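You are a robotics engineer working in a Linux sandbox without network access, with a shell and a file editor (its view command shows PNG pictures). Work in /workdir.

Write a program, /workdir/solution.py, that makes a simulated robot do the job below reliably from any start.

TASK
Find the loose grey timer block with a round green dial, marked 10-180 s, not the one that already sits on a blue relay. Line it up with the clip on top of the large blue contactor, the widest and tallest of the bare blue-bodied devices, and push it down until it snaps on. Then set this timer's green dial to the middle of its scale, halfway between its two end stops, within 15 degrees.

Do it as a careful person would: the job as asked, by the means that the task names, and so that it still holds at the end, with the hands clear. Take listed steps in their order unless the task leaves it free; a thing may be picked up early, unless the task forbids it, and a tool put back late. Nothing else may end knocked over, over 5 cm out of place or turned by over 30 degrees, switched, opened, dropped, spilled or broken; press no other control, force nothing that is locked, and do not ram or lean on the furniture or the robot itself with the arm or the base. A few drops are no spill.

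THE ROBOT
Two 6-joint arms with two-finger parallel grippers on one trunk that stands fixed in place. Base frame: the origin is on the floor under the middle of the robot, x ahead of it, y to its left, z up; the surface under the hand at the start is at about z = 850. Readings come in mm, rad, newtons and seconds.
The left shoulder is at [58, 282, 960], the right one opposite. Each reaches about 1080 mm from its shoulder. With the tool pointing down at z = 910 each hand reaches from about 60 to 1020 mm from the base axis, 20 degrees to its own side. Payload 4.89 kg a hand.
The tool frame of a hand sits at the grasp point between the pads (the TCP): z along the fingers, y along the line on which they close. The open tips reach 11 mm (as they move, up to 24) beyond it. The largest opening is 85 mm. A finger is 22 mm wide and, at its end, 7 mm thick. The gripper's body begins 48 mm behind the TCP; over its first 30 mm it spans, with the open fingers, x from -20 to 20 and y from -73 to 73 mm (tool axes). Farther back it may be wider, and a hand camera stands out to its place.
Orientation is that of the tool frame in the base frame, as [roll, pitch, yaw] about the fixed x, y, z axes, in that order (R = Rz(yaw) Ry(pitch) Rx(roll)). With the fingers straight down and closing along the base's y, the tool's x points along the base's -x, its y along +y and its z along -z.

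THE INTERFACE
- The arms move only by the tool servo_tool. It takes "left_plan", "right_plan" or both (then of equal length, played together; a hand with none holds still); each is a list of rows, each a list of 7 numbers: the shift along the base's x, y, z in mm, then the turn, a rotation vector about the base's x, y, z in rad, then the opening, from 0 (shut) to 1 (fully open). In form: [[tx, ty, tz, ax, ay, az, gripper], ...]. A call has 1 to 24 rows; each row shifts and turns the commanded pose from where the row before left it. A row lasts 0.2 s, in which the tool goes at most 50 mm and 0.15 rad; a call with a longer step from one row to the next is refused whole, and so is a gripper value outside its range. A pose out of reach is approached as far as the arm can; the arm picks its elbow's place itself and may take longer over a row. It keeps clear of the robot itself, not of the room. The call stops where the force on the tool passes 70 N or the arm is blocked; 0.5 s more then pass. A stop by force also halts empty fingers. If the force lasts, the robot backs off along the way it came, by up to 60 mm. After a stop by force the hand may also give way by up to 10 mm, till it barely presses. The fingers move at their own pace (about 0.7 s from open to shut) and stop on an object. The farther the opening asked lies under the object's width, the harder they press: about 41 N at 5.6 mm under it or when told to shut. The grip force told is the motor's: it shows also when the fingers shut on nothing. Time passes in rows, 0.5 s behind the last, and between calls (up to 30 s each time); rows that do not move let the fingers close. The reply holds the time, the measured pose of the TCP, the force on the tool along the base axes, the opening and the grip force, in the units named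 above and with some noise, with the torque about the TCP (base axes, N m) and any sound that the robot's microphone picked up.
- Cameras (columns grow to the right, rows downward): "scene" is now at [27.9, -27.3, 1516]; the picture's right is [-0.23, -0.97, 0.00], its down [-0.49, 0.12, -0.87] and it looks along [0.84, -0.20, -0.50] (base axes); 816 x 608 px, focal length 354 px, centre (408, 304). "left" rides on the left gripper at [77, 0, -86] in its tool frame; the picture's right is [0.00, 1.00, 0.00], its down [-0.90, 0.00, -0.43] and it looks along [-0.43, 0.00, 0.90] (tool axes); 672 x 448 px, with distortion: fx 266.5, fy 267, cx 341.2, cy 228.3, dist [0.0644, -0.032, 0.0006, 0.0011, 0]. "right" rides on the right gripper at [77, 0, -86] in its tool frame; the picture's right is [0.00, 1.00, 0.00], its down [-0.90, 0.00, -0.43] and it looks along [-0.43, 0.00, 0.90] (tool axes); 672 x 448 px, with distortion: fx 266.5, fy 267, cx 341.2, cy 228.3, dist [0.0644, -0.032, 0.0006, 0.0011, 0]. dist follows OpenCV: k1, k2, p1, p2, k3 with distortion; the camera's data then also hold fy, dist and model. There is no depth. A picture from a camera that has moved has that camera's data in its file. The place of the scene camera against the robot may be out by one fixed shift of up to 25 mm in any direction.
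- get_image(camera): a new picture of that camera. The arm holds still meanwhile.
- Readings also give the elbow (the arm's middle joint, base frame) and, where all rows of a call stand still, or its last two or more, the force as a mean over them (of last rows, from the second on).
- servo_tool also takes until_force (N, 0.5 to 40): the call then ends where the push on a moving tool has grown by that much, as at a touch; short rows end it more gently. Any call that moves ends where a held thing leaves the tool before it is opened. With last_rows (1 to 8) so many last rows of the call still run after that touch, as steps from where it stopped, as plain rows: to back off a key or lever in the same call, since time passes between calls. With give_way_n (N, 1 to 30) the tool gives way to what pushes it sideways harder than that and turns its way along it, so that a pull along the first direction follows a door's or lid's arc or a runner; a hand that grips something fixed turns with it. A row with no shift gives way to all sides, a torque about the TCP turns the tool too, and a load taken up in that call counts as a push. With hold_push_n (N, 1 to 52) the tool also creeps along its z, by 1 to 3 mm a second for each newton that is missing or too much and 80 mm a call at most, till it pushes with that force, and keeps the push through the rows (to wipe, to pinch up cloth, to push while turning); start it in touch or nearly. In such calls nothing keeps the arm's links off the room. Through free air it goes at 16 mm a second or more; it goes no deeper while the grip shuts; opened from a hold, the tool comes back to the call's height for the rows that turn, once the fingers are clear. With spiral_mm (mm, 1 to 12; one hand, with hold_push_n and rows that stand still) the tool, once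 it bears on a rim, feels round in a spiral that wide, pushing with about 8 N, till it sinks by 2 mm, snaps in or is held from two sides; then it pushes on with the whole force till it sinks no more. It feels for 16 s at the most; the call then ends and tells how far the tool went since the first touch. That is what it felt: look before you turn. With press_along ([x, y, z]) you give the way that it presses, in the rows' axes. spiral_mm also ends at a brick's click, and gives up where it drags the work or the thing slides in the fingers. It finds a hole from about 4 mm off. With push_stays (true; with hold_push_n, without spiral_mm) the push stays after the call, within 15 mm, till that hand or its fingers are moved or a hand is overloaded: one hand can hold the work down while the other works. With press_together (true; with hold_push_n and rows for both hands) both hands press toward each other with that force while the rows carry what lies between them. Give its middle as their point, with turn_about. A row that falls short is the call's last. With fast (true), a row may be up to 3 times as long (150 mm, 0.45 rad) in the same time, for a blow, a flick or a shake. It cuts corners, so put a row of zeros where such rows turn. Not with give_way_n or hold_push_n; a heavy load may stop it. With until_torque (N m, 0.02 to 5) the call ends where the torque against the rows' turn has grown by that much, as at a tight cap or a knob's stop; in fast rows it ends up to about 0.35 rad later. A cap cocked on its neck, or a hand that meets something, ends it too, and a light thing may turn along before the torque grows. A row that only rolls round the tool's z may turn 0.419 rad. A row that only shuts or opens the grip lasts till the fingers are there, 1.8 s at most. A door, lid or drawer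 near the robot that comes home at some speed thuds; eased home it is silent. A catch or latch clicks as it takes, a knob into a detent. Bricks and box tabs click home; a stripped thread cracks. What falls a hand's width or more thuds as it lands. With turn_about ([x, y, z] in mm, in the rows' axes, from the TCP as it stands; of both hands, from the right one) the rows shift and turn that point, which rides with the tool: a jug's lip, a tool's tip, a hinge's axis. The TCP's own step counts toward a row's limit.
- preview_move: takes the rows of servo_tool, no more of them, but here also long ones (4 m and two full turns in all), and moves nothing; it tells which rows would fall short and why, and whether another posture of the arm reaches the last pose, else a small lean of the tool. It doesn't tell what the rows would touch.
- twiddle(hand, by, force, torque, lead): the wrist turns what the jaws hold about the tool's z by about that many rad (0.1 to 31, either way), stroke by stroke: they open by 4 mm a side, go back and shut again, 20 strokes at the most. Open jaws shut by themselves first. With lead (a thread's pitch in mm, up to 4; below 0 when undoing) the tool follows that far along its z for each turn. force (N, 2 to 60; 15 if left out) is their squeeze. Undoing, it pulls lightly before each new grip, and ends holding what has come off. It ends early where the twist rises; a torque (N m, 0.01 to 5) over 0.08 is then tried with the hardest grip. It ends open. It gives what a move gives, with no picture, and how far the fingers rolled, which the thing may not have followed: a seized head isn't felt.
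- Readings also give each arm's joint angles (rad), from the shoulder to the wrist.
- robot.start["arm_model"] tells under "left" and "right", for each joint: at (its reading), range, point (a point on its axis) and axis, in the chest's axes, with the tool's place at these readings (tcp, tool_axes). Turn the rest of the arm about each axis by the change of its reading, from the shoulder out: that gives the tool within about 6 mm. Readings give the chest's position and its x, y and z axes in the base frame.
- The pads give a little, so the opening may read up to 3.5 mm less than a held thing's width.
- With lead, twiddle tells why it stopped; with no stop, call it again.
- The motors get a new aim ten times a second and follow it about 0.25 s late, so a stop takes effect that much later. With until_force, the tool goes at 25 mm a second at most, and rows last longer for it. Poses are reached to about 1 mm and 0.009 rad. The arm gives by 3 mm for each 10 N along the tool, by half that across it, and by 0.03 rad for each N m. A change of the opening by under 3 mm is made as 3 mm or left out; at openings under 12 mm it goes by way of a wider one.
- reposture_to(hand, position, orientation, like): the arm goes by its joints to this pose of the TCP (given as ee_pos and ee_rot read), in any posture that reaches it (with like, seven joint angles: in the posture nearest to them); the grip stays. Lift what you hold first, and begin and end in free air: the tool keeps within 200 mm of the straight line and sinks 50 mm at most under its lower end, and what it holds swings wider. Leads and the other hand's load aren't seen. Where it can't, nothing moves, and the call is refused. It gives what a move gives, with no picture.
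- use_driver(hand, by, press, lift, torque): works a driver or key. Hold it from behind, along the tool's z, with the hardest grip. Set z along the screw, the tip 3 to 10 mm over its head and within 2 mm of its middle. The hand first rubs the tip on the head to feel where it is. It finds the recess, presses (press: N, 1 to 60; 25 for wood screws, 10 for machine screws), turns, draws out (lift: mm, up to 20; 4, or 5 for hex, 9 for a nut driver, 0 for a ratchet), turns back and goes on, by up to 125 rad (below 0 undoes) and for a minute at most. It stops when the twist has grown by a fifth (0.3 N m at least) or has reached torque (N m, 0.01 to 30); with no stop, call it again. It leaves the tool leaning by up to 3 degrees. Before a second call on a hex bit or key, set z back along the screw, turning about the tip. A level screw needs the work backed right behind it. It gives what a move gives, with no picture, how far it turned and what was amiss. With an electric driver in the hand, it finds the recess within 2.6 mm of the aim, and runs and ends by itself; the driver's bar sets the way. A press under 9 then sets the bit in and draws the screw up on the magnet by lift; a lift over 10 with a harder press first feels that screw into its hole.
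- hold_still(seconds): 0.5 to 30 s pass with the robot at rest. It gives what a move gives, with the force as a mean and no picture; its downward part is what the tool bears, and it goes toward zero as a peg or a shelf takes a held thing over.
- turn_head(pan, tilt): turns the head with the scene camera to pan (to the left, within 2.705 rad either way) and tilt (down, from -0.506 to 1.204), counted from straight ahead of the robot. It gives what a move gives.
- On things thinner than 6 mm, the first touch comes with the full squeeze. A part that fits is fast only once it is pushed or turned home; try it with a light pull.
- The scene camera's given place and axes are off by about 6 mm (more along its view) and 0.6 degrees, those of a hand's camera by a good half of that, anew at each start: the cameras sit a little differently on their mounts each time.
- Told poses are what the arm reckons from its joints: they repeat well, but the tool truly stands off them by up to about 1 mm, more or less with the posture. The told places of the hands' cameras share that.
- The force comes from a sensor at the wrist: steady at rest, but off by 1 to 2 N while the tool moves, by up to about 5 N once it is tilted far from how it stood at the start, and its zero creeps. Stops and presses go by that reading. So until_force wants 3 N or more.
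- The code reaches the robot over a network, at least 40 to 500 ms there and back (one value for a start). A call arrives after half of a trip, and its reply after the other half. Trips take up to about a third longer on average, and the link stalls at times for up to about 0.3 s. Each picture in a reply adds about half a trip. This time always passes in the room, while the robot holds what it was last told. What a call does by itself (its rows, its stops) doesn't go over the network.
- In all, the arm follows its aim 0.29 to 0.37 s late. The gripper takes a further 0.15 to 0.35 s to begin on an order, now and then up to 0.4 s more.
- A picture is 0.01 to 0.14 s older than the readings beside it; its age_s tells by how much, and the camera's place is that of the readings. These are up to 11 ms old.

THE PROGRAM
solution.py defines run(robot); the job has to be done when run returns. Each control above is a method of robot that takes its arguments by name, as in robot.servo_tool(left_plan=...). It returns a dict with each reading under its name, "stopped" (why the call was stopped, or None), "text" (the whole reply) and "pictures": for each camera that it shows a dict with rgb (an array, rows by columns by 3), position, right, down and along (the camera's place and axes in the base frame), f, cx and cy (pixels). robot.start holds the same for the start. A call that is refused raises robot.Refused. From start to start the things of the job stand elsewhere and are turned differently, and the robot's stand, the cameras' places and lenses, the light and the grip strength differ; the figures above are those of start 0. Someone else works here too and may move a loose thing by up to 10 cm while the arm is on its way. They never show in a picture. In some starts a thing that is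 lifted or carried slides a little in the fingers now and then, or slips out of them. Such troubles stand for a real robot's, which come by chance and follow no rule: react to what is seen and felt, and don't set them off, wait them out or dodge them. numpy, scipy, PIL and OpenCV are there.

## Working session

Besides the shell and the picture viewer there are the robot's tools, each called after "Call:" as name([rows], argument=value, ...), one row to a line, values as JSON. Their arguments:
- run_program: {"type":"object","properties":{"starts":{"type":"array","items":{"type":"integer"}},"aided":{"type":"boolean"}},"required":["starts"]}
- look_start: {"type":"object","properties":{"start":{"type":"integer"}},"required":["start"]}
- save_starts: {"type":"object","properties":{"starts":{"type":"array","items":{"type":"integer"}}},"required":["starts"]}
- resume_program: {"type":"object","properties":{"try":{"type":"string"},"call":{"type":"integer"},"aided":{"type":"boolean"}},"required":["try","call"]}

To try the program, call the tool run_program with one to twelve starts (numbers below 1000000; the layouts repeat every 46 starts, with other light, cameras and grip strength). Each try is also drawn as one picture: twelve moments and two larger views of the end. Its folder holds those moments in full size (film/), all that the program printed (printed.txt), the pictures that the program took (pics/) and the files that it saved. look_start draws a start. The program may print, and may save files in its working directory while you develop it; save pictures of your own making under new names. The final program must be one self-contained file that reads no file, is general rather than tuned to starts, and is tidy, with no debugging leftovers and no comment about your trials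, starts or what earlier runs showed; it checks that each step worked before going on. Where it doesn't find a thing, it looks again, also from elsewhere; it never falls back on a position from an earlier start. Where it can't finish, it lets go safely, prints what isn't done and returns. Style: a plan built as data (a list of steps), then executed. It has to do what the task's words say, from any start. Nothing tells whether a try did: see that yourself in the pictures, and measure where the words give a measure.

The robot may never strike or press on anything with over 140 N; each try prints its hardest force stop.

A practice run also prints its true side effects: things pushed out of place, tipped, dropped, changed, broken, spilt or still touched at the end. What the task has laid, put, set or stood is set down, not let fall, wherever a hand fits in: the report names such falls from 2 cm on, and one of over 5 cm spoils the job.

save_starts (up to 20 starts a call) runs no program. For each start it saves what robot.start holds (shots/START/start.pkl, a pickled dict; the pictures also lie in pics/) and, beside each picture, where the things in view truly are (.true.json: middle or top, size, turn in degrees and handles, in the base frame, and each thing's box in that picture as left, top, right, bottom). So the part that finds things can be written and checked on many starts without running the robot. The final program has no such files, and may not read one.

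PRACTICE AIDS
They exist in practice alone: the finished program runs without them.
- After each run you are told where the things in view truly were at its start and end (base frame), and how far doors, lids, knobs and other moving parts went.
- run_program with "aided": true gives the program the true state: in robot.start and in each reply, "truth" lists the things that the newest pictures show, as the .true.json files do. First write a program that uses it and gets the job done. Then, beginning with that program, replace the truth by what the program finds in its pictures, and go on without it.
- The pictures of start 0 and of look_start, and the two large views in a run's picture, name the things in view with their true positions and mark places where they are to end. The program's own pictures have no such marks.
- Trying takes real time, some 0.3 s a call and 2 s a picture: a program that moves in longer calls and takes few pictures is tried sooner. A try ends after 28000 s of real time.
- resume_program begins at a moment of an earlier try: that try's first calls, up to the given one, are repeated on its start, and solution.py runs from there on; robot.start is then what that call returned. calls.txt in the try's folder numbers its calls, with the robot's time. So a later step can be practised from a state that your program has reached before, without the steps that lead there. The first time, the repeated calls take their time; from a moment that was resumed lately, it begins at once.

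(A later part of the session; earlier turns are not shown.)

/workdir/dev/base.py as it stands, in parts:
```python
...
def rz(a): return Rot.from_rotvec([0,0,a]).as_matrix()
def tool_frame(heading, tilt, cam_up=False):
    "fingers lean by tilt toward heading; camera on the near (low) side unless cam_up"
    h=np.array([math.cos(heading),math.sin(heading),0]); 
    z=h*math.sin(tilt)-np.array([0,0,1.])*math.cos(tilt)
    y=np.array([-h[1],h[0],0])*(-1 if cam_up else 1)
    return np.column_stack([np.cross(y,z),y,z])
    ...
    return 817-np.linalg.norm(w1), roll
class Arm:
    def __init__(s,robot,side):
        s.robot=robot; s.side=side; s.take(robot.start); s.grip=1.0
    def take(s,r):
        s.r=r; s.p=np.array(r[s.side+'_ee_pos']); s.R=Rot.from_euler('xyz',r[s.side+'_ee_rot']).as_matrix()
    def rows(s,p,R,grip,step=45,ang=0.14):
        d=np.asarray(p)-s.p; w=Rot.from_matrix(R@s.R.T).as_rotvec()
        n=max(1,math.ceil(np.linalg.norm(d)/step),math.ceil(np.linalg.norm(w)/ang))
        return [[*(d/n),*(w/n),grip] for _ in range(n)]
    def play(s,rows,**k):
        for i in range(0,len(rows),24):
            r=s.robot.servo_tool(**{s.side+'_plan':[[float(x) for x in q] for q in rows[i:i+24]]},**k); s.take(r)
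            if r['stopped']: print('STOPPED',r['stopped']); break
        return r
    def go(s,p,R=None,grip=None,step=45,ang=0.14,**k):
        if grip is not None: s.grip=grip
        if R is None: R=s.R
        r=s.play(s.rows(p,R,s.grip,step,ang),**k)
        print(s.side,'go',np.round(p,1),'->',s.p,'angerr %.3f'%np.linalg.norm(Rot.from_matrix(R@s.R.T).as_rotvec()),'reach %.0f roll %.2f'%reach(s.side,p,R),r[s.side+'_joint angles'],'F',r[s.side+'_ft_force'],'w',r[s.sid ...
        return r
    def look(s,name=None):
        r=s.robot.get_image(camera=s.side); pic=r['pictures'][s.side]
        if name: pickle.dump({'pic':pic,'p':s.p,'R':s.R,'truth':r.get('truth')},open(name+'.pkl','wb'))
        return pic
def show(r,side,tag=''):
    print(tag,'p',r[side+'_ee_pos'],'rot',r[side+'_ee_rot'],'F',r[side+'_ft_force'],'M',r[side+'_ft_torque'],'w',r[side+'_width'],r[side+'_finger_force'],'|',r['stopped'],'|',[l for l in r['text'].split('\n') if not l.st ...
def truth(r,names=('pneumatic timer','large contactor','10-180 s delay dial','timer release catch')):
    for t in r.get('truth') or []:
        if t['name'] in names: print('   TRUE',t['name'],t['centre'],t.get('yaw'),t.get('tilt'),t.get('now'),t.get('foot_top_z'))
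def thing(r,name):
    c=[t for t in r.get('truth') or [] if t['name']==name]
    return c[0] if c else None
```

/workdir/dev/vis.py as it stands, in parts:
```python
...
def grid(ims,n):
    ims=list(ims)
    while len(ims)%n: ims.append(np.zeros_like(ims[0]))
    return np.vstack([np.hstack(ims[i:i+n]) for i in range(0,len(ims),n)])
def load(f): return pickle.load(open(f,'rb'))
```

Call:
run_program(starts=[45], aided=true)

```text
start 45: the program ran to its end; ended at 38 s after 38 calls; force stops 0; side effects: none; picture: runs/007_start45/film.png
truly, at the start (base frame, mm): large contactor middle [736.0, -9.0, 896.0], turned -37.0 degrees; 10-180 s delay dial middle [830.0, -70.0, 903.0], turned to -90.0 degrees (shut -135.0, open 135.0); level timer mode dial middle [749.0, 189.0, 915.0], turned to -0.0 degrees (shut -135.0, open 135.0); level timer range dial middle [762.0, 189.0, 915.0], turned to -0.0 degrees (shut -135.0, open 135.0); level timer time dial middle [775.0, 190.0, 917.0], turned to -0.0 degrees (shut -135.0, open 135.0); phase monitor middle [773.0, 163.0, 890.0], turned -90.0 degrees; time relay middle [773.0, 142.0, 890.0], turned -90.0 degrees; time relay middle [774.0, 119.0, 890.0], turned -90.0 degrees; level timer middle [765.0, 186.0, 882.0], turned -88.0 degrees; float switch lead middle [794.0, 215.0, 899.0]; current dial middle [819.0, 100.0, 926.0], turned to 0.0 degrees (shut -135.0, open 135.0); float switch middle [760.0, 243.0, 871.0], turned -112.0 degrees; starter stop button middle [819.0, 86.0, 922.0], slid to 4.0 (shut 0.0, open 4.0); float middle [755.0, 246.0, 865.0], slid to 5.0 (shut 0.0, open 8.0); starter start button middle [820.0, 70.0, 926.0], slid to 0.0 (shut 0.0, open 4.0); push-button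 contact block middle [748.0, 71.0, 863.0], turned -87.0 degrees
truly, at the end (base frame, mm): large contactor middle [737.0, -9.0, 896.0], turned -37.0 degrees; 10-180 s delay dial middle [738.0, -7.0, 993.0], turned to -90.0 degrees (shut -135.0, open 135.0); pneumatic timer middle [738.0, -7.0, 965.0], turned -37.0 degrees; timer release catch middle [725.0, -24.0, 959.0], turned to -0.0 degrees (shut 0.0, open 16.0); starter start button middle [820.0, 70.0, 926.0], slid to 0.0 (shut 0.0, open 4.0); starter stop button middle [819.0, 86.0, 922.0], slid to 4.0 (shut 0.0, open 4.0); current dial middle [819.0, 100.0, 926.0], turned to 0.0 degrees (shut -135.0, open 135.0); time relay time dial middle [778.0, 124.0, 931.0], turned to 0.0 degrees (shut -135.0, open 135.0); push-button contact block middle [748.0, 71.0, 863.0], turned -87.0 degrees; time relay range dial middle [787.0, 124.0, 931.0], turned to 0.0 degrees (shut -135.0, open 135.0); motor starter middle [819.0, 84.0, 887.0], turned -89.0 degrees; time relay middle [774.0, 119.0, 890.0], turned -90.0 degrees; time relay time dial middle [778.0, 148.0, 931.0], turned to 0.0 degrees (shut -135.0, open 135.0); time relay range dial middle [786.0, 148.0, 931.0], turned to 0.0 degrees (shut -135.0, open 135.0); time relay middle [773.0, 142.0, 890.0], turned -90.0 degrees; phase monitor middle [773.0, 163.0, 890.0], turned -90.0 degrees
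truly, parts that move: 10-180 s delay dial turns from -135 (shut) to 135 (open) degrees: -90 at the start, -90 to -90 on the way, -90 at the end; level timer mode dial turns from -135 (shut) to 135 (open) degrees: -0 at the start, -0 to -0 on the way, -0 at the end; level timer range dial turns from -135 (shut) to 135 (open) degrees: -0 at the start, -0 to -0 on the way, -0 at the end; level timer time dial turns from -135 (shut) to 135 (open) degrees: -0 at the start, -0 to -0 on the way, -0 at the end; current dial turns from -135 (shut) to 135 (open) degrees: 0 at the start, 0 to 0 on the way, 0 at the end; starter stop button slides from 0 (shut) to 4 (open) mm: 4 at the start, 4 to 4 on the way, 4 at the end; float slides from 0 (shut) to 8 (open) mm: 5 at the start, 5 to 5 on the way, 5 at the end; starter start button slides from 0 (shut) to 4 (open) mm: 0 at the start, 0 to 0 on the way, 0 at the end
 M [-0.05, 0.34, 0.03] w 42.8 44.3 | None | []
push6 p [737.0, -8.0, 988.1] rot [3.142, -0.002, -2.213] F [-0.2, -1.3, 19.2] M [-0.05, 0.34, 0.04] w 42.8 43.6 | None | []
push7 p [737.0, -8.0, 988.1] rot [3.142, -0.002, -2.213] F [-0.6, -1.5, 23.1] M [-0.08, 0.38, 0.04] w 42.8 44.0 | None | []
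push8 p [737.0, -8.0, 988.1] rot [3.142, 0.0, -2.213] F [-0.7, -1.6, 24.7] M [-0.07, 0.4, 0.06] w 42.8 44.0 | None | []
push9 p [737.0, -8.0, 988.1] rot [3.142, 0.0, -2.213] F [-0.7, -1.9, 26.3] M [-0.06, 0.45, 0.07] w 42.8 43.4 | None | []
push10 p [737.0, -8.0, 988.1] rot [3.142, 0.0, -2.213] F [-1.0, -1.8, 30.3] M [-0.11, 0.48, 0.08] w 42.8 44.1 | None | []
push11 p [737.0, -8.0, 988.1] rot [3.142, 0.0, -2.213] F [-1.1, -2.0, 31.9] M [-0.1, 0.52, 0.07] w 42.8 43.7 | None | []
push12 p [737.0, -8.0, 988.1] rot [3.141, 0.002, -2.211] F [-1.9, -2.3, 35.5] M [-0.1, 0.5, 0.08] w 42.8 43.9 | None | []
push13 p [737.0, -8.0, 988.1] rot [-3.14, 0.002, -2.213] F [-2.2, -2.6, 37.5] M [-0.08, 0.51, 0.07] w 42.8 44.0 | None | []
push14 p [737.0, -8.0, 988.0] rot [-3.139, 0.003, -2.213] F [-2.9, -3.0, 40.8] M [-0.08, 0.49, 0.06] w 42.8 43.3 | None | []
push15 p [737.0, -8.0, 988.0] rot [-3.137, 0.005, -2.213] F [-3.4, -3.4, 43.0] M [-0.07, 0.45, 0.05] w 42.8 43.7 | None | []
push16 p [736.9, -8.1, 987.7] rot [-3.136, 0.012, -2.213] F [-3.3, -3.5, 46.2] M [-0.1, 0.34, 0.05] w 42.8 43.8 | None | []
push17 p [737.0, -8.2, 987.5] rot [-3.136, 0.016, -2.213] F [-4.2, -3.7, 47.8] M [-0.03, 0.3, 0.05] w 42.8 43.3 | None | []
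push18 p [737.1, -7.9, 987.1] rot [-3.136, 0.019, -2.213] F [-5.7, -4.2, 49.2] M [0.0, 0.21, 0.04] w 42.8 43.7 | None | []
   TRUE large contactor [736.0, -9.0, 896.0] -37.0 0 None [850.0, 942.0]
   TRUE 10-180 s delay dial [737.0, -7.0, 993.0] None None -90.0 None
   TRUE pneumatic timer [737.0, -8.0, 965.0] -37.0 0 None [940.0, 989.0]
   TRUE timer release catch [725.0, -24.0, 959.0] None None -0.0 None
open p [737.6, -7.8, 987.1] rot [-3.136, 0.019, -2.213] F [0.2, 0.1, 0.7] M [-0.04, 0.02, 0.02] w 63.6 0.1 | None | []
right go [ 737.6   -7.8 1017.1] -> [737.4  -7.9 989.5] angerr 0.020 reach 78 roll -0.55 [0.375, 0.756, 0.0, 0.913, 1.669, 1.566, -0.553] F [-0.3, 0.2, 0.2] w 63.6
   TRUE large contactor [737.0, -9.0, 896.0] -37.0 0 None [850.0, 942.0]
   TRUE 10-180 s delay dial [738.0, -7.0, 993.0] None None -90.0 None
   TRUE pneumatic timer [738.0, -7.0, 965.0] -37.0 0 None [940.0, 989.0]
   TRUE timer release catch [725.0, -24.0, 959.0] None None -0.0 None
```

```bash
cd /workdir; cut -c1-230 runs/007_start45/printed.txt | head -26; python3 - <<'E'
import sys; sys.path.insert(0,'dev')
from vis import *
D='runs/007_start45/'
cv2.imwrite('pics/m.png',grid([load(D+n+'.pkl')['pic']['rgb'][...,::-1] for n in ('t3','p0','p1','p2')],2))
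E
```

```text
right go [ 700 -100 1080] -> [ 700.5 -100.1 1080. ] angerr 0.002 reach 114 roll 0.28 [0.274, 0.522, 0.0, 1.065, 1.585, 1.571, 0.274] F [-0.2, -0.3, 0.4] w 85.3
right go [ 830  -70 1000] -> [ 829.3  -70.1 1000.1] angerr 0.002 reach 30 roll 0.27 [0.267, 0.944, 0.0, 0.541, 1.485, 1.569, 0.267] F [-0.2, 0.3, 0.4] w 85.3
{'name': 'large contactor', 'centre': [736.0, -9.0, 896.0], 'size': [56.0, 83.0, 92.0], 'yaw': -37.0, 'tilt': 0, 'foot_top_z': [850.0, 942.0]}
right go [830 -70 930] -> [830.3 -69.8 929.4] angerr 0.003 reach 52 roll 0.27 [0.267, 0.946, 0.0, 0.721, 1.67, 1.573, 0.267] F [0.2, 0.4, 1.2] w 64.5
right go [830 -70 888] -> [829.8 -69.8 888.8] angerr 0.005 reach 62 roll 0.27 [0.269, 0.963, 0.0, 0.794, 1.761, 1.573, 0.267] F [-0.3, -0.6, 1.2] w 64.5
closed p [830.1, -70.2, 888.4] rot [3.141, 0.005, -3.141] F [0.7, 0.1, 0.8] M [0.0, 0.1, 0.02] w 42.4 44.2 | None | []
right go [ 830  -70 1010] -> [ 830.   -69.9 1010.1] angerr 0.003 reach 26 roll 0.27 [0.267, 0.953, 0.0, 0.499, 1.449, 1.569, 0.267] F [-0.2, 0.2, -1.1] w 42.8
lifted p [830.0, -69.9, 1010.1] rot [3.141, -0.003, -3.141] F [-0.2, 0.2, -1.1] M [-0.02, -0.01, 0.02] w 42.8 43.9 | None | []
right go [ 736.7   -8.  1000. ] -> [736.5  -8.5 999.7] angerr 0.004 reach 80 roll -0.55 [0.377, 0.75, 0.0, 0.894, 1.642, 1.574, -0.545] F [0.1, 0.1, -0.3] w 42.8
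right go [736.7  -8.  988. ] -> [737.1  -8.1 988.2] angerr 0.004 reach 85 roll -0.55 [0.377, 0.756, 0.0, 0.915, 1.669, 1.573, -0.552] F [0.5, -1.6, -0.7] w 42.8
 p [737.1, -8.1, 988.2] rot [3.142, -0.002, -2.213] F [0.5, -1.6, -0.7] M [0.05, 0.08, 0.04] w 42.8 44.2 | None | ['heard: snap']
   TRUE large contactor [736.0, -9.0, 896.0] -37.0 0 None [850.0, 942.0]
   TRUE 10-180 s delay dial [737.0, -8.0, 993.0] None None -90.0 None
   TRUE pneumatic timer [737.0, -8.0, 965.0] -37.0 0 None [940.0, 989.0]
   TRUE timer release catch [724.0, -24.0, 959.0] None None -0.0 None
push0 p [737.1, -8.0, 988.2] rot [3.142, -0.002, -2.213] F [0.9, -0.8, 2.4] M [0.0, 0.12, 0.04] w 42.8 43.9 | None | []
push1 p [737.1, -8.0, 988.2] rot [3.142, -0.002, -2.213] F [0.6, -1.0, 6.6] M [0.04, 0.17, 0.03] w 42.8 44.3 | None | []
push2 p [737.1, -8.0, 988.2] rot [3.142, -0.002, -2.213] F [0.4, -0.9, 8.2] M [0.01, 0.18, 0.03] w 42.8 43.8 | None | []
push3 p [737.0, -8.0, 988.2] rot [3.142, -0.002, -2.213] F [0.2, -1.1, 12.0] M [-0.01, 0.25, 0.04] w 42.8 43.8 | None | []
push4 p [737.0, -8.0, 988.1] rot [3.142, -0.002, -2.213] F [0.1, -1.0, 13.8] M [-0.03, 0.27, 0.03] w 42.8 44.1 | None | []
push5 p [737.0, -8.0, 988.1] rot [3.142, -0.002, -2.213] F [-0.1, -1.2, 17.4] M [-0.05, 0.34, 0.03] w 42.8 44.3 | None | []
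push6 p [737.0, -8.0, 988.1] rot [3.142, -0.002, -2.213] F [-0.2, -1.3, 19.2] M [-0.05, 0.34, 0.04] w 42.8 43.6 | None | []
push7 p [737.0, -8.0, 988.1] rot [3.142, -0.002, -2.213] F [-0.6, -1.5, 23.1] M [-0.08, 0.38, 0.04] w 42.8 44.0 | None | []
push8 p [737.0, -8.0, 988.1] rot [3.142, 0.0, -2.213] F [-0.7, -1.6, 24.7] M [-0.07, 0.4, 0.06] w 42.8 44.0 | None | []
push9 p [737.0, -8.0, 988.1] rot [3.142, 0.0, -2.213] F [-0.7, -1.9, 26.3] M [-0.06, 0.45, 0.07] w 42.8 43.4 | None | []
push10 p [737.0, -8.0, 988.1] rot [3.142, 0.0, -2.213] F [-1.0, -1.8, 30.3] M [-0.11, 0.48, 0.08] w 42.8 44.1 | None | []
```

View /workdir/pics/m.png

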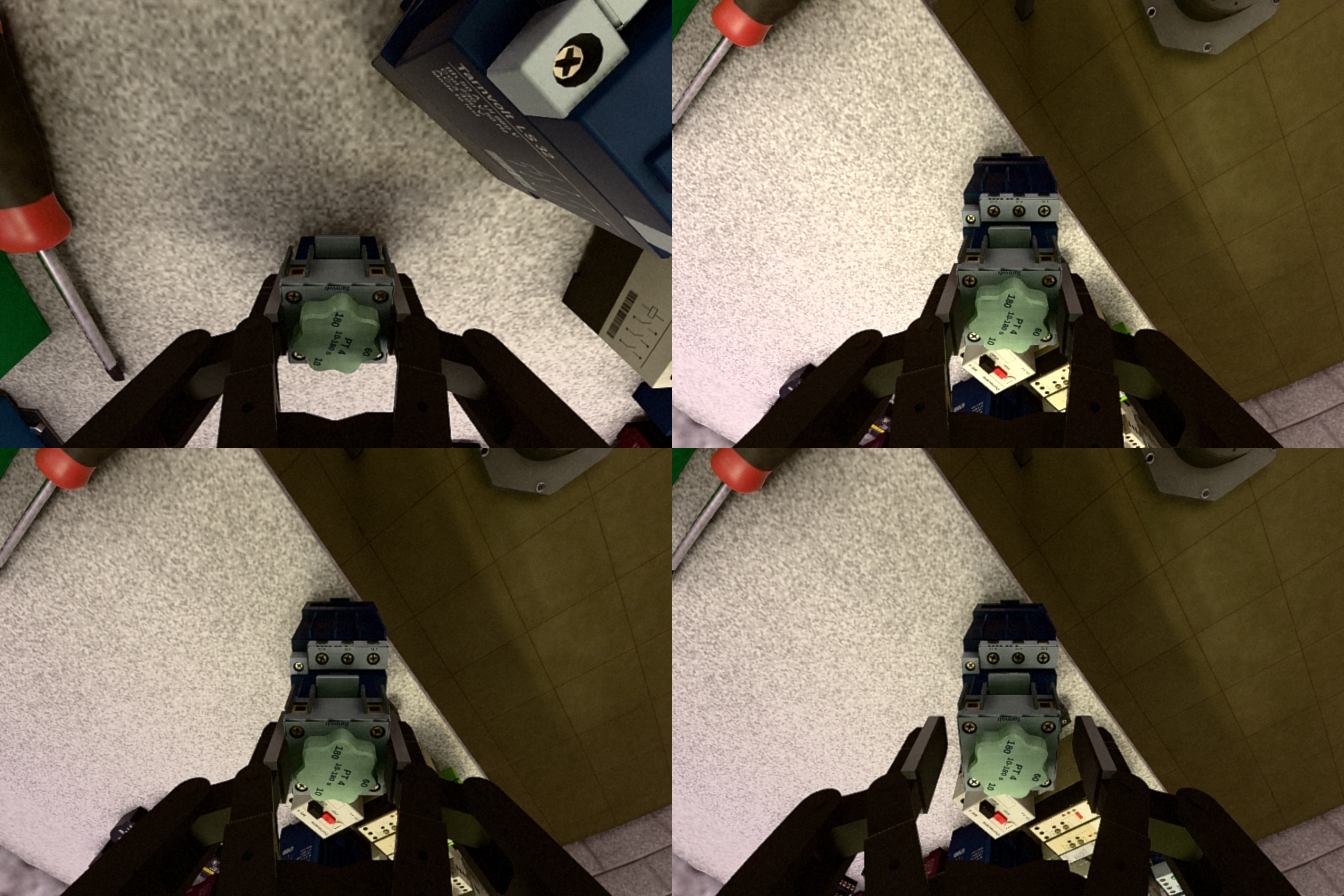

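```bash
cd /workdir; python3 - <<'E'
s=open('dev/base.py').read()
s=s.replace("s.robot=robot; s.side=side; s.take(robot.start); s.grip=1.0","s.robot=robot; s.side=side; s.take(robot.start); s.grip=1.0; s.cp=s.p.copy(); s.cR=s.R.copy()")
s=s.replace("d=np.asarray(p)-s.p; w=Rot.from_matrix(R@s.R.T).as_rotvec()","d=np.asarray(p)-s.cp; w=Rot.from_matrix(R@s.cR.T).as_rotvec()")
s=s.replace("""            if r['stopped']: print('STOPPED',r['stopped']); break
""","""            for q in rows[i:i+24]: s.cp=s.cp+q[:3]; s.cR=Rot.from_rotvec(q[3:6]).as_matrix()@s.cR
            if r['stopped']: print('STOPPED',r['stopped']); s.cp=s.p.copy(); s.cR=s.R.copy(); break
""")
s=s.replace("if R is None: R=s.R","if R is None: R=s.cR")
s=s.replace("        print(s.side,'go'","        if QUIET==0 or 'heard' in r['text']: print([l for l in r['text'].split('\\n') if 'heard' in l],s.side,'go'")
s=s.replace("class Arm:","QUIET=0\nclass Arm:")
open('dev/base.py','w').write(s)
E
cat > dev/e3.py <<'E'
FLIP=1
QUIET=1
def run(robot):
    A=Arm(robot,'right')
    A.go([700,-100,1080],tool_frame(0,0))
    R=tool_frame(0,0)
    A.go([830,-70,1000],R)
    r=robot.get_image(camera='right'); c=thing(r,'large contactor'); T=np.array(thing(r,'10-180 s delay dial')['centre']); print(c,T)
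    C=np.array(c['centre']); cy=math.radians(c['yaw']); C=C+1.2*np.array([-math.sin(cy),math.cos(cy),0])
    A.go([T[0],T[1],930],R,grip=0.75)
    A.go([T[0],T[1],888],R)
    r=A.play([[0,0,0,0,0,0,0]]); A.grip=0; show(r,'right','closed')
    r=A.go([T[0],T[1],1010],R); show(r,'right','lifted')
    R=tool_frame(cy+math.pi/2-FLIP*math.pi,0)
    A.go([C[0],C[1],1000],R)
    for dx,dy,da in [(6,0,0),(0,6,0),(0,0,15),(4,0,0),(0,4,0),(0,0,10),(3,0,0),(0,3,0),(0,0,7),(2,0,0),(0,2,0),(0,0,0)]:
        P=C+rz(cy)@[dx,dy,0]
        A.go([P[0],P[1],993],rz(math.radians(da))@R); print('TRY',dx,dy,da); r=robot.get_image(camera='right'); truth(r,('pneumatic timer','large contactor'))
        r=A.go([P[0],P[1],986])
        for k in range(20):
            r=A.play([[0,0,-2,0,0,0,0]]); print('  ',A.p,r['right_ft_force'],end=';')
            if r['right_ft_force'][2]>30 or 'heard' in r['text']: break
        show(r,'right'); r2=robot.get_image(camera='right'); truth(r2,('pneumatic timer','large contactor'))
        if 'heard' in r['text']: break
        A.go([P[0],P[1],993])
E
cat dev/base.py dev/e3.py > solution.py
```

```text
(no output)
```

Call:
run_program(starts=[91], aided=true)

```text
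start 91: the program ran to its end; ended at 193 s after 181 calls; force stops 0; side effects: air timer is still touched; picture: runs/008_start91/film.png
truly, at the start (base frame, mm): large contactor middle [736.0, -9.0, 896.0], turned -37.0 degrees; 10-180 s delay dial middle [830.0, -70.0, 903.0], turned to -90.0 degrees (shut -135.0, open 135.0); green box middle [810.0, -350.0, 888.0], turned -90.0 degrees; terminal screwdriver middle [815.0, -215.0, 865.0], turned -2.0 degrees; level timer mode dial middle [749.0, 188.0, 915.0], turned to -0.0 degrees (shut -135.0, open 135.0); level timer range dial middle [762.0, 189.0, 915.0], turned to -0.0 degrees (shut -135.0, open 135.0); contact carrier middle [737.0, -8.0, 938.0], slid to -0.0 (shut 0.0, open 4.0); level timer time dial middle [775.0, 189.0, 917.0], turned to -0.0 degrees (shut -135.0, open 135.0); time relay middle [773.0, 142.0, 890.0], turned -90.0 degrees; phase monitor middle [773.0, 163.0, 890.0], turned -90.0 degrees; time relay middle [774.0, 119.0, 890.0], turned -90.0 degrees; level timer middle [765.0, 186.0, 882.0], turned -88.0 degrees; current dial middle [819.0, 100.0, 926.0], turned to 0.0 degrees (shut -135.0, open 135.0); float switch lead middle [794.0, 215.0, 899.0]; starter stop button middle [819.0, 86.0, 922.0], slid to 4.0 (shut 0.0, open 4.0); push-button contact block middle [748.0, 71.0, 863.0], turned -87.0 degrees
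truly, at the end (base frame, mm): large contactor middle [737.0, -10.0, 896.0], turned -37.0 degrees; 10-180 s delay dial middle [739.0, -8.0, 994.0], turned to -90.0 degrees (shut -135.0, open 135.0); pneumatic timer middle [739.0, -8.0, 965.0], turned 143.0 degrees; timer release catch middle [751.0, 9.0, 960.0], turned to -0.0 degrees (shut 0.0, open 16.0); starter start button middle [820.0, 70.0, 926.0], slid to 0.0 (shut 0.0, open 4.0); starter stop button middle [819.0, 86.0, 922.0], slid to 4.0 (shut 0.0, open 4.0); push-button contact block middle [748.0, 71.0, 863.0], turned -87.0 degrees; motor starter middle [819.0, 84.0, 887.0], turned -89.0 degrees; time relay middle [774.0, 119.0, 890.0], turned -90.0 degrees; time relay middle [773.0, 142.0, 890.0], turned -90.0 degrees; phase monitor middle [773.0, 163.0, 890.0], turned -90.0 degrees; level timer mode dial middle [749.0, 188.0, 915.0], turned to -0.0 degrees (shut -135.0, open 135.0); level timer range dial middle [762.0, 189.0, 915.0], turned to -0.0 degrees (shut -135.0, open 135.0); level timer time dial middle [775.0, 189.0, 917.0], turned to -0.0 degrees (shut -135.0, open 135.0); level timer middle [765.0, 186.0, 882.0], turned -88.0 degrees; float switch lead middle [794.0, 215.0, 899.0]
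truly, parts that move: 10-180 s delay dial turns from -135 (shut) to 135 (open) degrees: -90 at the start, -90 to -90 on the way, -90 at the end; level timer mode dial turns from -135 (shut) to 135 (open) degrees: -0 at the start, -0 to -0 on the way, -0 at the end; level timer range dial turns from -135 (shut) to 135 (open) degrees: -0 at the start, -0 to -0 on the way, -0 at the end; contact carrier slides from 0 (shut) to 4 (open) mm: -0 at the start, -0 to -0 on the way, -0 at the end; level timer time dial turns from -135 (shut) to 135 (open) degrees: -0 at the start, -0 to -0 on the way, -0 at the end; current dial turns from -135 (shut) to 135 (open) degrees: 0 at the start, 0 to 0 on the way, 0 at the end; starter stop button slides from 0 (shut) to 4 (open) mm: 4 at the start, 4 to 4 on the way, 4 at the end; timer release catch turns from 0 (shut) to 16 (open) degrees: -0 at the start, -0 to -0 on the way, -0 at the end
[0.0, 0.2, -0.3];   [738.8  -5.3 982.7] [-0.3, -0.1, -0.3];   [738.5  -5.2 980.4] [-0.5, 0.3, -0.6];   [738.5  -5.1 978.8] [-0.3, 0.0, -0.7];   [738.5  -4.9 977.9] [-0.4, 0.0, 1.9];   [738.4  -4.9 977.8] [-1.0, 0.0, 6.2];   [738.4  -4.9 977.8] [-1.6, -0.9, 10.4];   [738.3  -4.9 977.7] [-2.2, -0.8, 12.0];   [738.3  -4.8 977.6] [-2.4, -0.7, 15.3];   [738.4  -4.8 977.6] [-2.5, 0.5, 18.9];   [738.5  -4.6 977.6] [-3.7, -1.2, 23.7];   [738.7  -4.5 977.5] [-4.7, -0.4, 27.3];   [738.9  -4.5 977.2] [-1.7, -1.6, 29.6];   [739.   -4.5 977. ] [-0.4, 0.2, 32.6]; p [739.0, -4.5, 977.0] rot [3.138, -0.007, 0.925] F [-0.4, 0.2, 32.6] M [-0.07, 0.12, -0.1] w 42.5 44.3 | None | []
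   TRUE large contactor [737.0, -9.0, 896.0] -37.0 0 None [850.0, 942.0]
   TRUE pneumatic timer [739.0, -5.0, 966.0] 143.0 0 None [942.0, 991.0]
TRY 0 0 7
   TRUE large contactor [737.0, -9.0, 896.0] -37.0 0 None [850.0, 942.0]
   TRUE pneumatic timer [737.0, -7.0, 983.0] 150.0 1 None [958.0, 1008.0]
   [737.2  -7.3 984.7] [-0.5, -0.4, -0.5];   [737.4  -7.3 982.5] [-0.6, -0.5, -0.4];   [737.1  -7.4 980.5] [-0.1, -0.5, -0.2];   [737.2  -7.6 978.6] [-0.4, -0.3, -0.5];   [737.   -7.2 977.1] [-0.2, -0.2, -0.5];   [736.9  -7.2 976.9] [-1.2, -0.7, 3.5];   [737.   -7.1 976.9] [-2.3, -0.9, 7.9];   [737.3  -7.  976.8] [-3.6, -0.8, 11.1];   [737.9  -7.3 976.9] [-3.8, 0.5, 14.7];   [738.   -7.2 976.9] [1.1, -2.2, 16.1];   [738.1  -7.3 976.9] [0.3, -0.8, 21.4];   [738.2  -7.4 976.9] [-2.7, 1.3, 25.2];   [738.4  -7.2 976.9] [-3.0, -1.1, 27.7];   [738.3  -7.  976.9] [1.4, -1.2, 30.5]; p [738.3, -7.0, 976.9] rot [3.133, -0.009, 1.047] F [1.4, -1.2, 30.5] M [0.04, 0.21, 0.0] w 42.5 44.5 | None | []
   TRUE large contactor [737.0, -9.0, 896.0] -37.0 0 None [850.0, 942.0]
   TRUE pneumatic timer [738.0, -7.0, 966.0] 150.0 0 None [942.0, 991.0]
TRY 2 0 0
   TRUE large contactor [737.0, -10.0, 896.0] -37.0 0 None [850.0, 942.0]
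   TRUE pneumatic timer [739.0, -8.0, 983.0] 143.0 1 None [958.0, 1008.0]
   [739.   -8.5 984.5] [-0.5, -0.5, -0.7];   [738.9  -8.4 983.4] [-0.5, -0.3, -0.6];   [738.9  -8.4 981.1] [-0.7, -0.5, -0.5];   [738.8  -8.3 978.9] [-0.3, -0.4, -0.7];   [738.8  -8.4 976.5] [-0.1, -0.4, -0.5];   [738.5  -8.  975.7] [-2.2, 0.1, 1.1]; p [738.5, -8.0, 975.7] rot [-3.14, -0.005, 0.929] F [-2.2, 0.1, 1.1] M [0.2, -0.14, 0.04] w 42.5 44.2 | None | ['heard: snap']
   TRUE large contactor [737.0, -10.0, 896.0] -37.0 1 None [850.0, 943.0]
   TRUE pneumatic timer [739.0, -8.0, 965.0] 143.0 1 None [940.0, 990.0]
```

```bash
cd /workdir; grep -v "^ *TRUE large" runs/008_start91/printed.txt | sed -e 's/.*; p \[/p [/' | cut -c1-200
```

```text
{'name': 'large contactor', 'centre': [736.0, -9.0, 896.0], 'size': [56.0, 83.0, 92.0], 'yaw': -37.0, 'tilt': 0, 'foot_top_z': [850.0, 942.0]} [830. -70. 903.]
closed p [830.3, -69.9, 888.6] rot [3.141, 0.0, 3.141] F [0.1, 0.0, 0.0] M [-0.01, 0.0, 0.0] w 42.5 44.3 | None | []
lifted p [829.6, -70.1, 1011.0] rot [3.141, 0.002, 3.141] F [-0.2, -0.1, -0.6] M [-0.01, -0.03, -0.02] w 42.5 44.8 | None | []
TRY 6 0 0
   TRUE pneumatic timer [742.0, -11.0, 980.0] 143.0 0 None [955.0, 1004.0]
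p [742.5, -11.4, 979.9] rot [-3.134, -0.002, 0.929] F [-2.6, -2.3, 31.8] M [-0.04, 0.48, -0.02] w 42.5 44.5 | None | []
   TRUE pneumatic timer [743.0, -11.0, 966.0] 143.0 1 None [941.0, 991.0]
TRY 0 6 0
   TRUE pneumatic timer [741.0, -2.0, 980.0] 143.0 1 None [955.0, 1005.0]
p [741.6, -2.5, 979.8] rot [3.14, -0.005, 0.93] F [-2.5, -1.1, 31.7] M [-0.17, 0.23, 0.09] w 42.5 44.0 | None | []
   TRUE pneumatic timer [742.0, -2.0, 966.0] 143.0 0 None [942.0, 991.0]
TRY 0 0 15
   TRUE pneumatic timer [737.0, -8.0, 980.0] 158.0 0 None [955.0, 1005.0]
p [738.1, -7.2, 979.3] rot [3.135, -0.011, 1.185] F [1.0, -1.5, 31.7] M [0.17, 0.19, -0.08] w 42.5 44.7 | None | []
   TRUE pneumatic timer [738.0, -7.0, 966.0] 158.0 0 None [942.0, 991.0]
TRY 4 0 0
   TRUE pneumatic timer [741.0, -10.0, 981.0] 143.0 1 None [956.0, 1005.0]
p [740.3, -9.3, 978.9] rot [3.138, -0.007, 0.929] F [-3.7, -1.2, 30.2] M [-0.15, -0.3, 0.04] w 42.5 44.7 | None | []
   TRUE pneumatic timer [741.0, -9.0, 966.0] 143.0 0 None [942.0, 991.0]
TRY 0 4 0
   TRUE pneumatic timer [740.0, -4.0, 981.0] 143.0 1 None [956.0, 1006.0]
p [740.3, -4.1, 978.6] rot [3.138, -0.009, 0.93] F [1.3, 0.4, 31.8] M [0.16, 0.4, -0.03] w 42.5 44.7 | None | []
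   TRUE pneumatic timer [740.0, -4.0, 966.0] 143.0 0 None [942.0, 991.0]
TRY 0 0 10
   TRUE pneumatic timer [737.0, -7.0, 982.0] 153.0 1 None [957.0, 1006.0]
p [738.1, -7.2, 978.0] rot [3.135, -0.011, 1.1] F [-0.3, -1.0, 33.4] M [-0.12, -0.05, -0.12] w 42.5 44.9 | None | []
   TRUE pneumatic timer [738.0, -7.0, 966.0] 153.0 0 None [942.0, 991.0]
TRY 3 0 0
   TRUE pneumatic timer [739.0, -9.0, 982.0] 143.0 1 None [957.0, 1007.0]
p [740.4, -9.8, 977.0] rot [-3.134, -0.011, 0.923] F [-1.2, -3.8, 32.5] M [0.11, 0.58, 0.04] w 42.5 44.8 | None | []
   TRUE pneumatic timer [740.0, -9.0, 966.0] 143.0 1 None [941.0, 991.0]
TRY 0 3 0
   TRUE pneumatic timer [739.0, -5.0, 982.0] 143.0 1 None [957.0, 1008.0]
p [739.0, -4.5, 977.0] rot [3.138, -0.007, 0.925] F [-0.4, 0.2, 32.6] M [-0.07, 0.12, -0.1] w 42.5 44.3 | None | []
   TRUE pneumatic timer [739.0, -5.0, 966.0] 143.0 0 None [942.0, 991.0]
TRY 0 0 7
   TRUE pneumatic timer [737.0, -7.0, 983.0] 150.0 1 None [958.0, 1008.0]
p [738.3, -7.0, 976.9] rot [3.133, -0.009, 1.047] F [1.4, -1.2, 30.5] M [0.04, 0.21, 0.0] w 42.5 44.5 | None | []
   TRUE pneumatic timer [738.0, -7.0, 966.0] 150.0 0 None [942.0, 991.0]
TRY 2 0 0
   TRUE pneumatic timer [739.0, -8.0, 983.0] 143.0 1 None [958.0, 1008.0]
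p [738.5, -8.0, 975.7] rot [-3.14, -0.005, 0.929] F [-2.2, 0.1, 1.1] M [0.2, -0.14, 0.04] w 42.5 44.2 | None | ['heard: snap']
   TRUE pneumatic timer [739.0, -8.0, 965.0] 143.0 1 None [940.0, 990.0]
```

```bash
cd /workdir; cat > dev/e4.py <<'E'
QUIET=1
def run(robot):
    A=Arm(robot,'right'); A.grip=0
    r=A.play([[0,0,0,0,0,0,0.75]]); A.grip=0.75; show(r,'right','open')
    A.go(A.p+[0,0,45]); r=robot.get_image(camera='right'); truth(r)
    d=thing(r,'10-180 s delay dial'); print(d); D=np.array(d['centre'])
    R=tool_frame(math.radians(10),0)
    A.go([D[0],D[1],1030],R,grip=0.55); A.look('d0')
    # feel the dial top with shut fingers
    A.play([[0,0,0,0,0,0,0.2]]); A.grip=0.2
    r=A.go([D[0],D[1],1005],R,until_force=4,step=2); show(r,'right','top')
    A.go([D[0],D[1],1030],R); A.play([[0,0,0,0,0,0,0.5]]); A.grip=0.5
    r=A.go([D[0],D[1],1000],R,until_force=4,step=2); show(r,'right','body')
    z=A.p[2]
    A.go([D[0],D[1],z+3.5],R); A.look('d1')
    r=A.play([[0,0,0,0,0,0,0.39]]); A.grip=0.39; show(r,'right','grip'); A.look('d2')
    for k in range(8):
        r=A.play([[0,0,0,0,0,-0.1,A.grip]]*2); show(r,'right','turn'); truth(robot.get_image(camera='right'),('10-180 s delay dial','large contactor'))
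    A.look('d3')
    r=A.play([[0,0,0,0,0,0,0.5]]); A.grip=0.5
    A.go([D[0],D[1],1030]); A.look('d4')
E
cat dev/base.py dev/e4.py > solution.py
```

```text
(no output)
```

Call:
resume_program(try="runs/008_start91", call=181, aided=true)

```text
start 91: the program ran to its end; ended at 230 s after 34 calls; force stops 0; side effects: big contactor was pushed out of place; picture: runs/009_start91/film.png
truly, at the start (base frame, mm): large contactor middle [736.0, -9.0, 896.0], turned -37.0 degrees; 10-180 s delay dial middle [830.0, -70.0, 903.0], turned to -90.0 degrees (shut -135.0, open 135.0); green box middle [810.0, -350.0, 888.0], turned -90.0 degrees; terminal screwdriver middle [815.0, -215.0, 865.0], turned -2.0 degrees; level timer mode dial middle [749.0, 188.0, 915.0], turned to -0.0 degrees (shut -135.0, open 135.0); level timer range dial middle [762.0, 189.0, 915.0], turned to -0.0 degrees (shut -135.0, open 135.0); contact carrier middle [737.0, -8.0, 938.0], slid to -0.0 (shut 0.0, open 4.0); level timer time dial middle [775.0, 189.0, 917.0], turned to -0.0 degrees (shut -135.0, open 135.0); time relay middle [773.0, 142.0, 890.0], turned -90.0 degrees; phase monitor middle [773.0, 163.0, 890.0], turned -90.0 degrees; time relay middle [774.0, 119.0, 890.0], turned -90.0 degrees; level timer middle [765.0, 186.0, 882.0], turned -88.0 degrees; current dial middle [819.0, 100.0, 926.0], turned to 0.0 degrees (shut -135.0, open 135.0); float switch lead middle [794.0, 215.0, 899.0]; starter stop button middle [819.0, 86.0, 922.0], slid to 4.0 (shut 0.0, open 4.0); push-button contact block middle [748.0, 71.0, 863.0], turned -87.0 degrees
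truly, at the end (base frame, mm): large contactor middle [737.0, -9.0, 896.0], turned -115.0 degrees; 10-180 s delay dial middle [738.0, -10.0, 993.0], turned to -89.9 degrees (shut -135.0, open 135.0); pneumatic timer middle [738.0, -10.0, 965.0], turned 65.0 degrees; starter start button middle [820.0, 70.0, 926.0], slid to 0.0 (shut 0.0, open 4.0); starter stop button middle [819.0, 86.0, 922.0], slid to 4.0 (shut 0.0, open 4.0); time relay time dial middle [778.0, 124.0, 931.0], turned to 0.0 degrees (shut -135.0, open 135.0); current dial middle [819.0, 100.0, 926.0], turned to 0.0 degrees (shut -135.0, open 135.0); time relay range dial middle [787.0, 124.0, 931.0], turned to 0.0 degrees (shut -135.0, open 135.0); push-button contact block middle [748.0, 71.0, 863.0], turned -87.0 degrees; motor starter middle [819.0, 84.0, 887.0], turned -89.0 degrees; time relay middle [774.0, 119.0, 890.0], turned -90.0 degrees; time relay middle [773.0, 142.0, 890.0], turned -90.0 degrees; phase monitor middle [773.0, 163.0, 890.0], turned -90.0 degrees; level timer mode dial middle [749.0, 188.0, 915.0], turned to -0.0 degrees (shut -135.0, open 135.0); level timer range dial middle [762.0, 189.0, 915.0], turned to -0.0 degrees (shut -135.0, open 135.0); level timer time dial middle [775.0, 189.0, 917.0], turned to -0.0 degrees (shut -135.0, open 135.0)
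truly, parts that move: 10-180 s delay dial turns from -135 (shut) to 135 (open) degrees: -90 at the start, -90 to -89.8 on the way, -89.9 at the end; level timer mode dial turns from -135 (shut) to 135 (open) degrees: -0 at the start, -0 to -0 on the way, -0 at the end; level timer range dial turns from -135 (shut) to 135 (open) degrees: -0 at the start, -0 to -0 on the way, -0 at the end; contact carrier slides from 0 (shut) to 4 (open) mm: -0 at the start, -0 to -0 on the way, -0 at the end; level timer time dial turns from -135 (shut) to 135 (open) degrees: -0 at the start, -0 to -0 on the way, -0 at the end; current dial turns from -135 (shut) to 135 (open) degrees: 0 at the start, 0 to 0 on the way, 0 at the end; starter stop button slides from 0 (shut) to 4 (open) mm: 4 at the start, 4 to 4 on the way, 4 at the end; timer release catch turns from 0 (shut) to 16 (open) degrees: -0 at the start, -0 to -0 on the way, -0 at the end
mmanded pose now lies on the row's line, as far along as the tool got | ["stopped in row 11 (right hand): the force on the tool changed by as much as was asked; the commanded pose now lies on the row's line, as far along as the tool got"]
grip p [737.7, -9.2, 1014.9] rot [3.141, -0.007, -2.962] F [-1.0, 2.2, 0.5] M [0.05, -0.07, -0.01] w 34.1 2.5 | None | []
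turn p [737.7, -9.5, 1014.7] rot [3.14, -0.007, 3.121] F [-0.5, -0.8, -0.1] M [0.07, -0.07, 0.06] w 34.1 2.6 | None | []
   TRUE large contactor [738.0, -11.0, 896.0] -43.0 0 None [850.0, 942.0]
   TRUE 10-180 s delay dial [739.0, -10.0, 993.0] None None -90.0 None
turn p [737.6, -9.3, 1014.7] rot [3.141, -0.009, 2.924] F [-0.5, -0.5, -2.0] M [0.09, -0.06, 0.05] w 34.4 2.6 | None | []
   TRUE large contactor [737.0, -11.0, 896.0] -53.0 0 None [850.0, 942.0]
   TRUE 10-180 s delay dial [738.0, -10.0, 993.0] None None -90.0 None
turn p [737.7, -9.3, 1014.6] rot [3.142, -0.007, 2.724] F [-0.3, -0.1, -0.4] M [0.01, -0.05, 0.05] w 34.4 3.1 | None | []
   TRUE large contactor [737.0, -11.0, 896.0] -63.0 0 None [850.0, 942.0]
   TRUE 10-180 s delay dial [738.0, -10.0, 993.0] None None -89.9 None
turn p [737.7, -9.3, 1014.8] rot [-3.142, -0.007, 2.522] F [-0.3, -0.4, -2.9] M [0.03, -0.05, 0.04] w 34.4 3.0 | None | []
   TRUE large contactor [737.0, -10.0, 896.0] -73.0 0 None [850.0, 942.0]
   TRUE 10-180 s delay dial [738.0, -10.0, 993.0] None None -89.9 None
turn p [737.8, -9.3, 1014.6] rot [-3.14, -0.007, 2.321] F [-0.3, -0.3, -2.6] M [0.05, -0.09, 0.03] w 34.4 3.3 | None | []
   TRUE large contactor [737.0, -10.0, 896.0] -83.0 0 None [850.0, 942.0]
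   TRUE 10-180 s delay dial [738.0, -10.0, 993.0] None None -89.9 None
turn p [737.9, -9.3, 1014.6] rot [-3.14, -0.007, 2.122] F [-0.6, 0.1, -0.3] M [-0.03, -0.05, 0.07] w 34.4 3.6 | None | []
   TRUE large contactor [737.0, -10.0, 896.0] -93.0 0 None [850.0, 942.0]
   TRUE 10-180 s delay dial [738.0, -10.0, 993.0] None None -89.9 None
turn p [738.0, -9.3, 1014.6] rot [-3.138, -0.007, 1.922] F [-0.6, -0.6, -2.8] M [0.07, -0.09, 0.05] w 34.7 4.0 | None | []
   TRUE large contactor [736.0, -10.0, 896.0] -104.0 0 None [850.0, 942.0]
   TRUE 10-180 s delay dial [738.0, -10.0, 993.0] None None -89.9 None
turn p [738.1, -9.3, 1014.6] rot [-3.138, -0.005, 1.719] F [-0.7, -0.3, -3.1] M [0.03, -0.09, 0.04] w 34.7 4.1 | None | []
   TRUE large contactor [737.0, -9.0, 896.0] -115.0 0 None [850.0, 942.0]
   TRUE 10-180 s delay dial [738.0, -10.0, 993.0] None None -89.8 None
```

```bash
cd /workdir; head -12 runs/009_start91/printed.txt | cut -c1-330; python3 - <<'E'
import sys; sys.path.insert(0,'dev')
from vis import *
D='runs/009_start91/'
cv2.imwrite('pics/m.png',grid([cv2.resize(load(D+n+'.pkl')['pic']['rgb'][150:400,200:480,::-1],None,fx=2.4,fy=2.4,interpolation=cv2.INTER_CUBIC) for n in ('d0','d1','d2','d3')],2))
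E
```

```text
open p [738.4, -9.1, 974.5] rot [-3.141, 0.004, 0.928] F [-0.4, -0.1, 0.0] M [0.02, -0.06, -0.01] w 64.5 0.0 | None | []
   TRUE large contactor [737.0, -10.0, 896.0] -37.0 0 None [850.0, 942.0]
   TRUE 10-180 s delay dial [738.0, -9.0, 993.0] None None -90.0 None
   TRUE pneumatic timer [738.0, -9.0, 965.0] 143.0 0 None [940.0, 989.0]
   TRUE timer release catch [751.0, 8.0, 959.0] None None -0.0 None
{'name': '10-180 s delay dial', 'centre': [738.0, -9.0, 993.0], 'handles': [[738.0, -9.0, 995.0]], 'moves': 'turns', 'axis': [0.0, 0.0, -1.0], 'pivot': [738.0, -9.0, 995.0], 'now': -90.0, 'shut_open': [-135.0, 135.0]}
STOPPED stopped in row 7 (right hand): the force on the tool changed by as much as was asked; the commanded pose now lies on the row's line, as far along as the tool got
top p [738.7, -10.0, 1021.9] rot [3.14, 0.005, -2.971] F [-0.3, -0.4, 0.8] M [0.03, -0.06, 0.0] w 17.1 0.1 | stopped in row 7 (right hand): the force on the tool changed by as much as was asked; the commanded pose now lies on the row's line, as far along as the tool got | ["stopped in row 7 (right hand): the force on the tool ch
STOPPED stopped in row 11 (right hand): the force on the tool changed by as much as was asked; the commanded pose now lies on the row's line, as far along as the tool got
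body p [738.1, -8.5, 1011.6] rot [3.14, 0.005, -2.971] F [-0.3, -0.4, 1.0] M [0.04, -0.06, 0.02] w 42.5 0.3 | stopped in row 11 (right hand): the force on the tool changed by as much as was asked; the commanded pose now lies on the row's line, as far along as the tool got | ["stopped in row 11 (right hand): the force on the tool
grip p [737.7, -9.2, 1014.9] rot [3.141, -0.007, -2.962] F [-1.0, 2.2, 0.5] M [0.05, -0.07, -0.01] w 34.1 2.5 | None | []
turn p [737.7, -9.5, 1014.7] rot [3.14, -0.007, 3.121] F [-0.5, -0.8, -0.1] M [0.07, -0.07, 0.06] w 34.1 2.6 | None | []
```

View /workdir/pics/m.png

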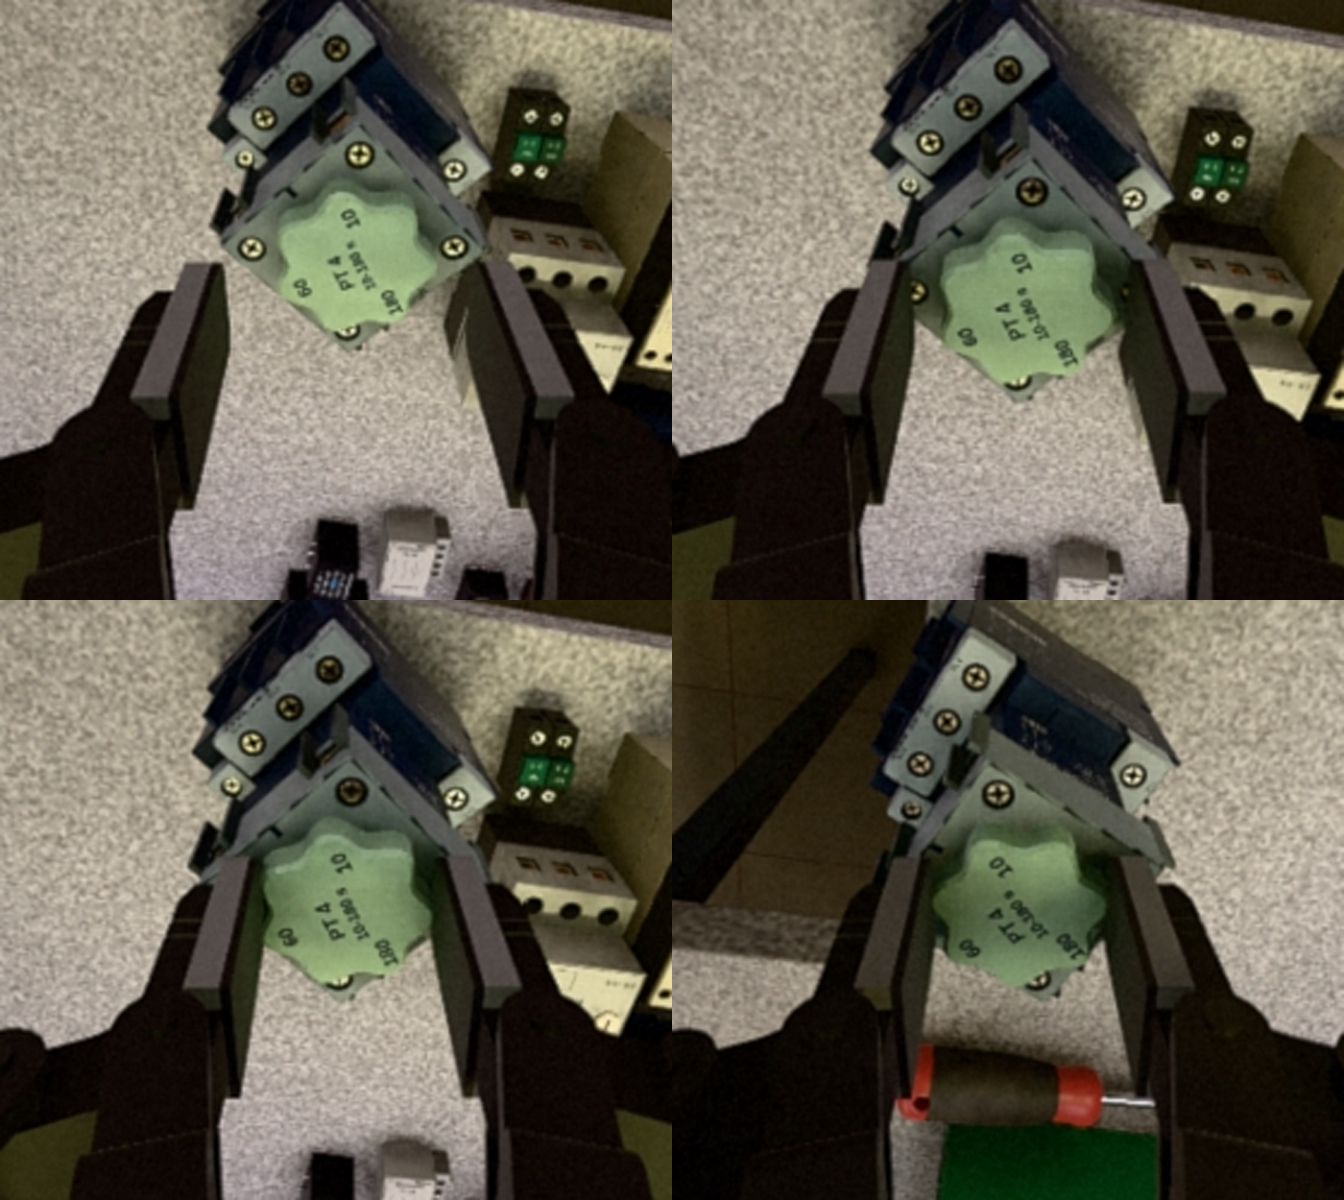

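```bash
cd /workdir; cat > dev/e4.py <<'E'
QUIET=1
def run(robot):
    A=Arm(robot,'right'); A.grip=0
    r=A.play([[0,0,0,0,0,0,0.75]]); A.grip=0.75; show(r,'right','open')
    A.go(A.p+[0,0,45]); r=robot.get_image(camera='right'); truth(r)
    d=thing(r,'10-180 s delay dial'); print(d); D=np.array(d['centre'])
    R=tool_frame(math.radians(10),0)
    A.go([D[0],D[1],1030],R,grip=0.5)
    A.go([D[0],D[1],1014.5],R); r=robot.hold_still(seconds=1); show(r,'right','rest')
    r=A.play([[0,0,0,0,0,0,0]]); A.grip=0; show(r,'right','grip'); A.look('d2')
    truth(robot.get_image(camera='right'),('10-180 s delay dial','large contactor'))
    for k in range(8):
        r=A.play([[0,0,-1.5,0,0,0,A.grip]]+[[0,0,0,0,0,-0.05,A.grip]]*4); show(r,'right','turn'); truth(robot.get_image(camera='right'),('10-180 s delay dial','large contactor'))
    A.look('d3')
    r=A.play([[0,0,0,0,0,0,0.5]]); A.grip=0.5
    A.go([D[0],D[1],1030]); A.look('d4')
E
cat dev/base.py dev/e4.py > solution.py
```

```text
(no output)
```

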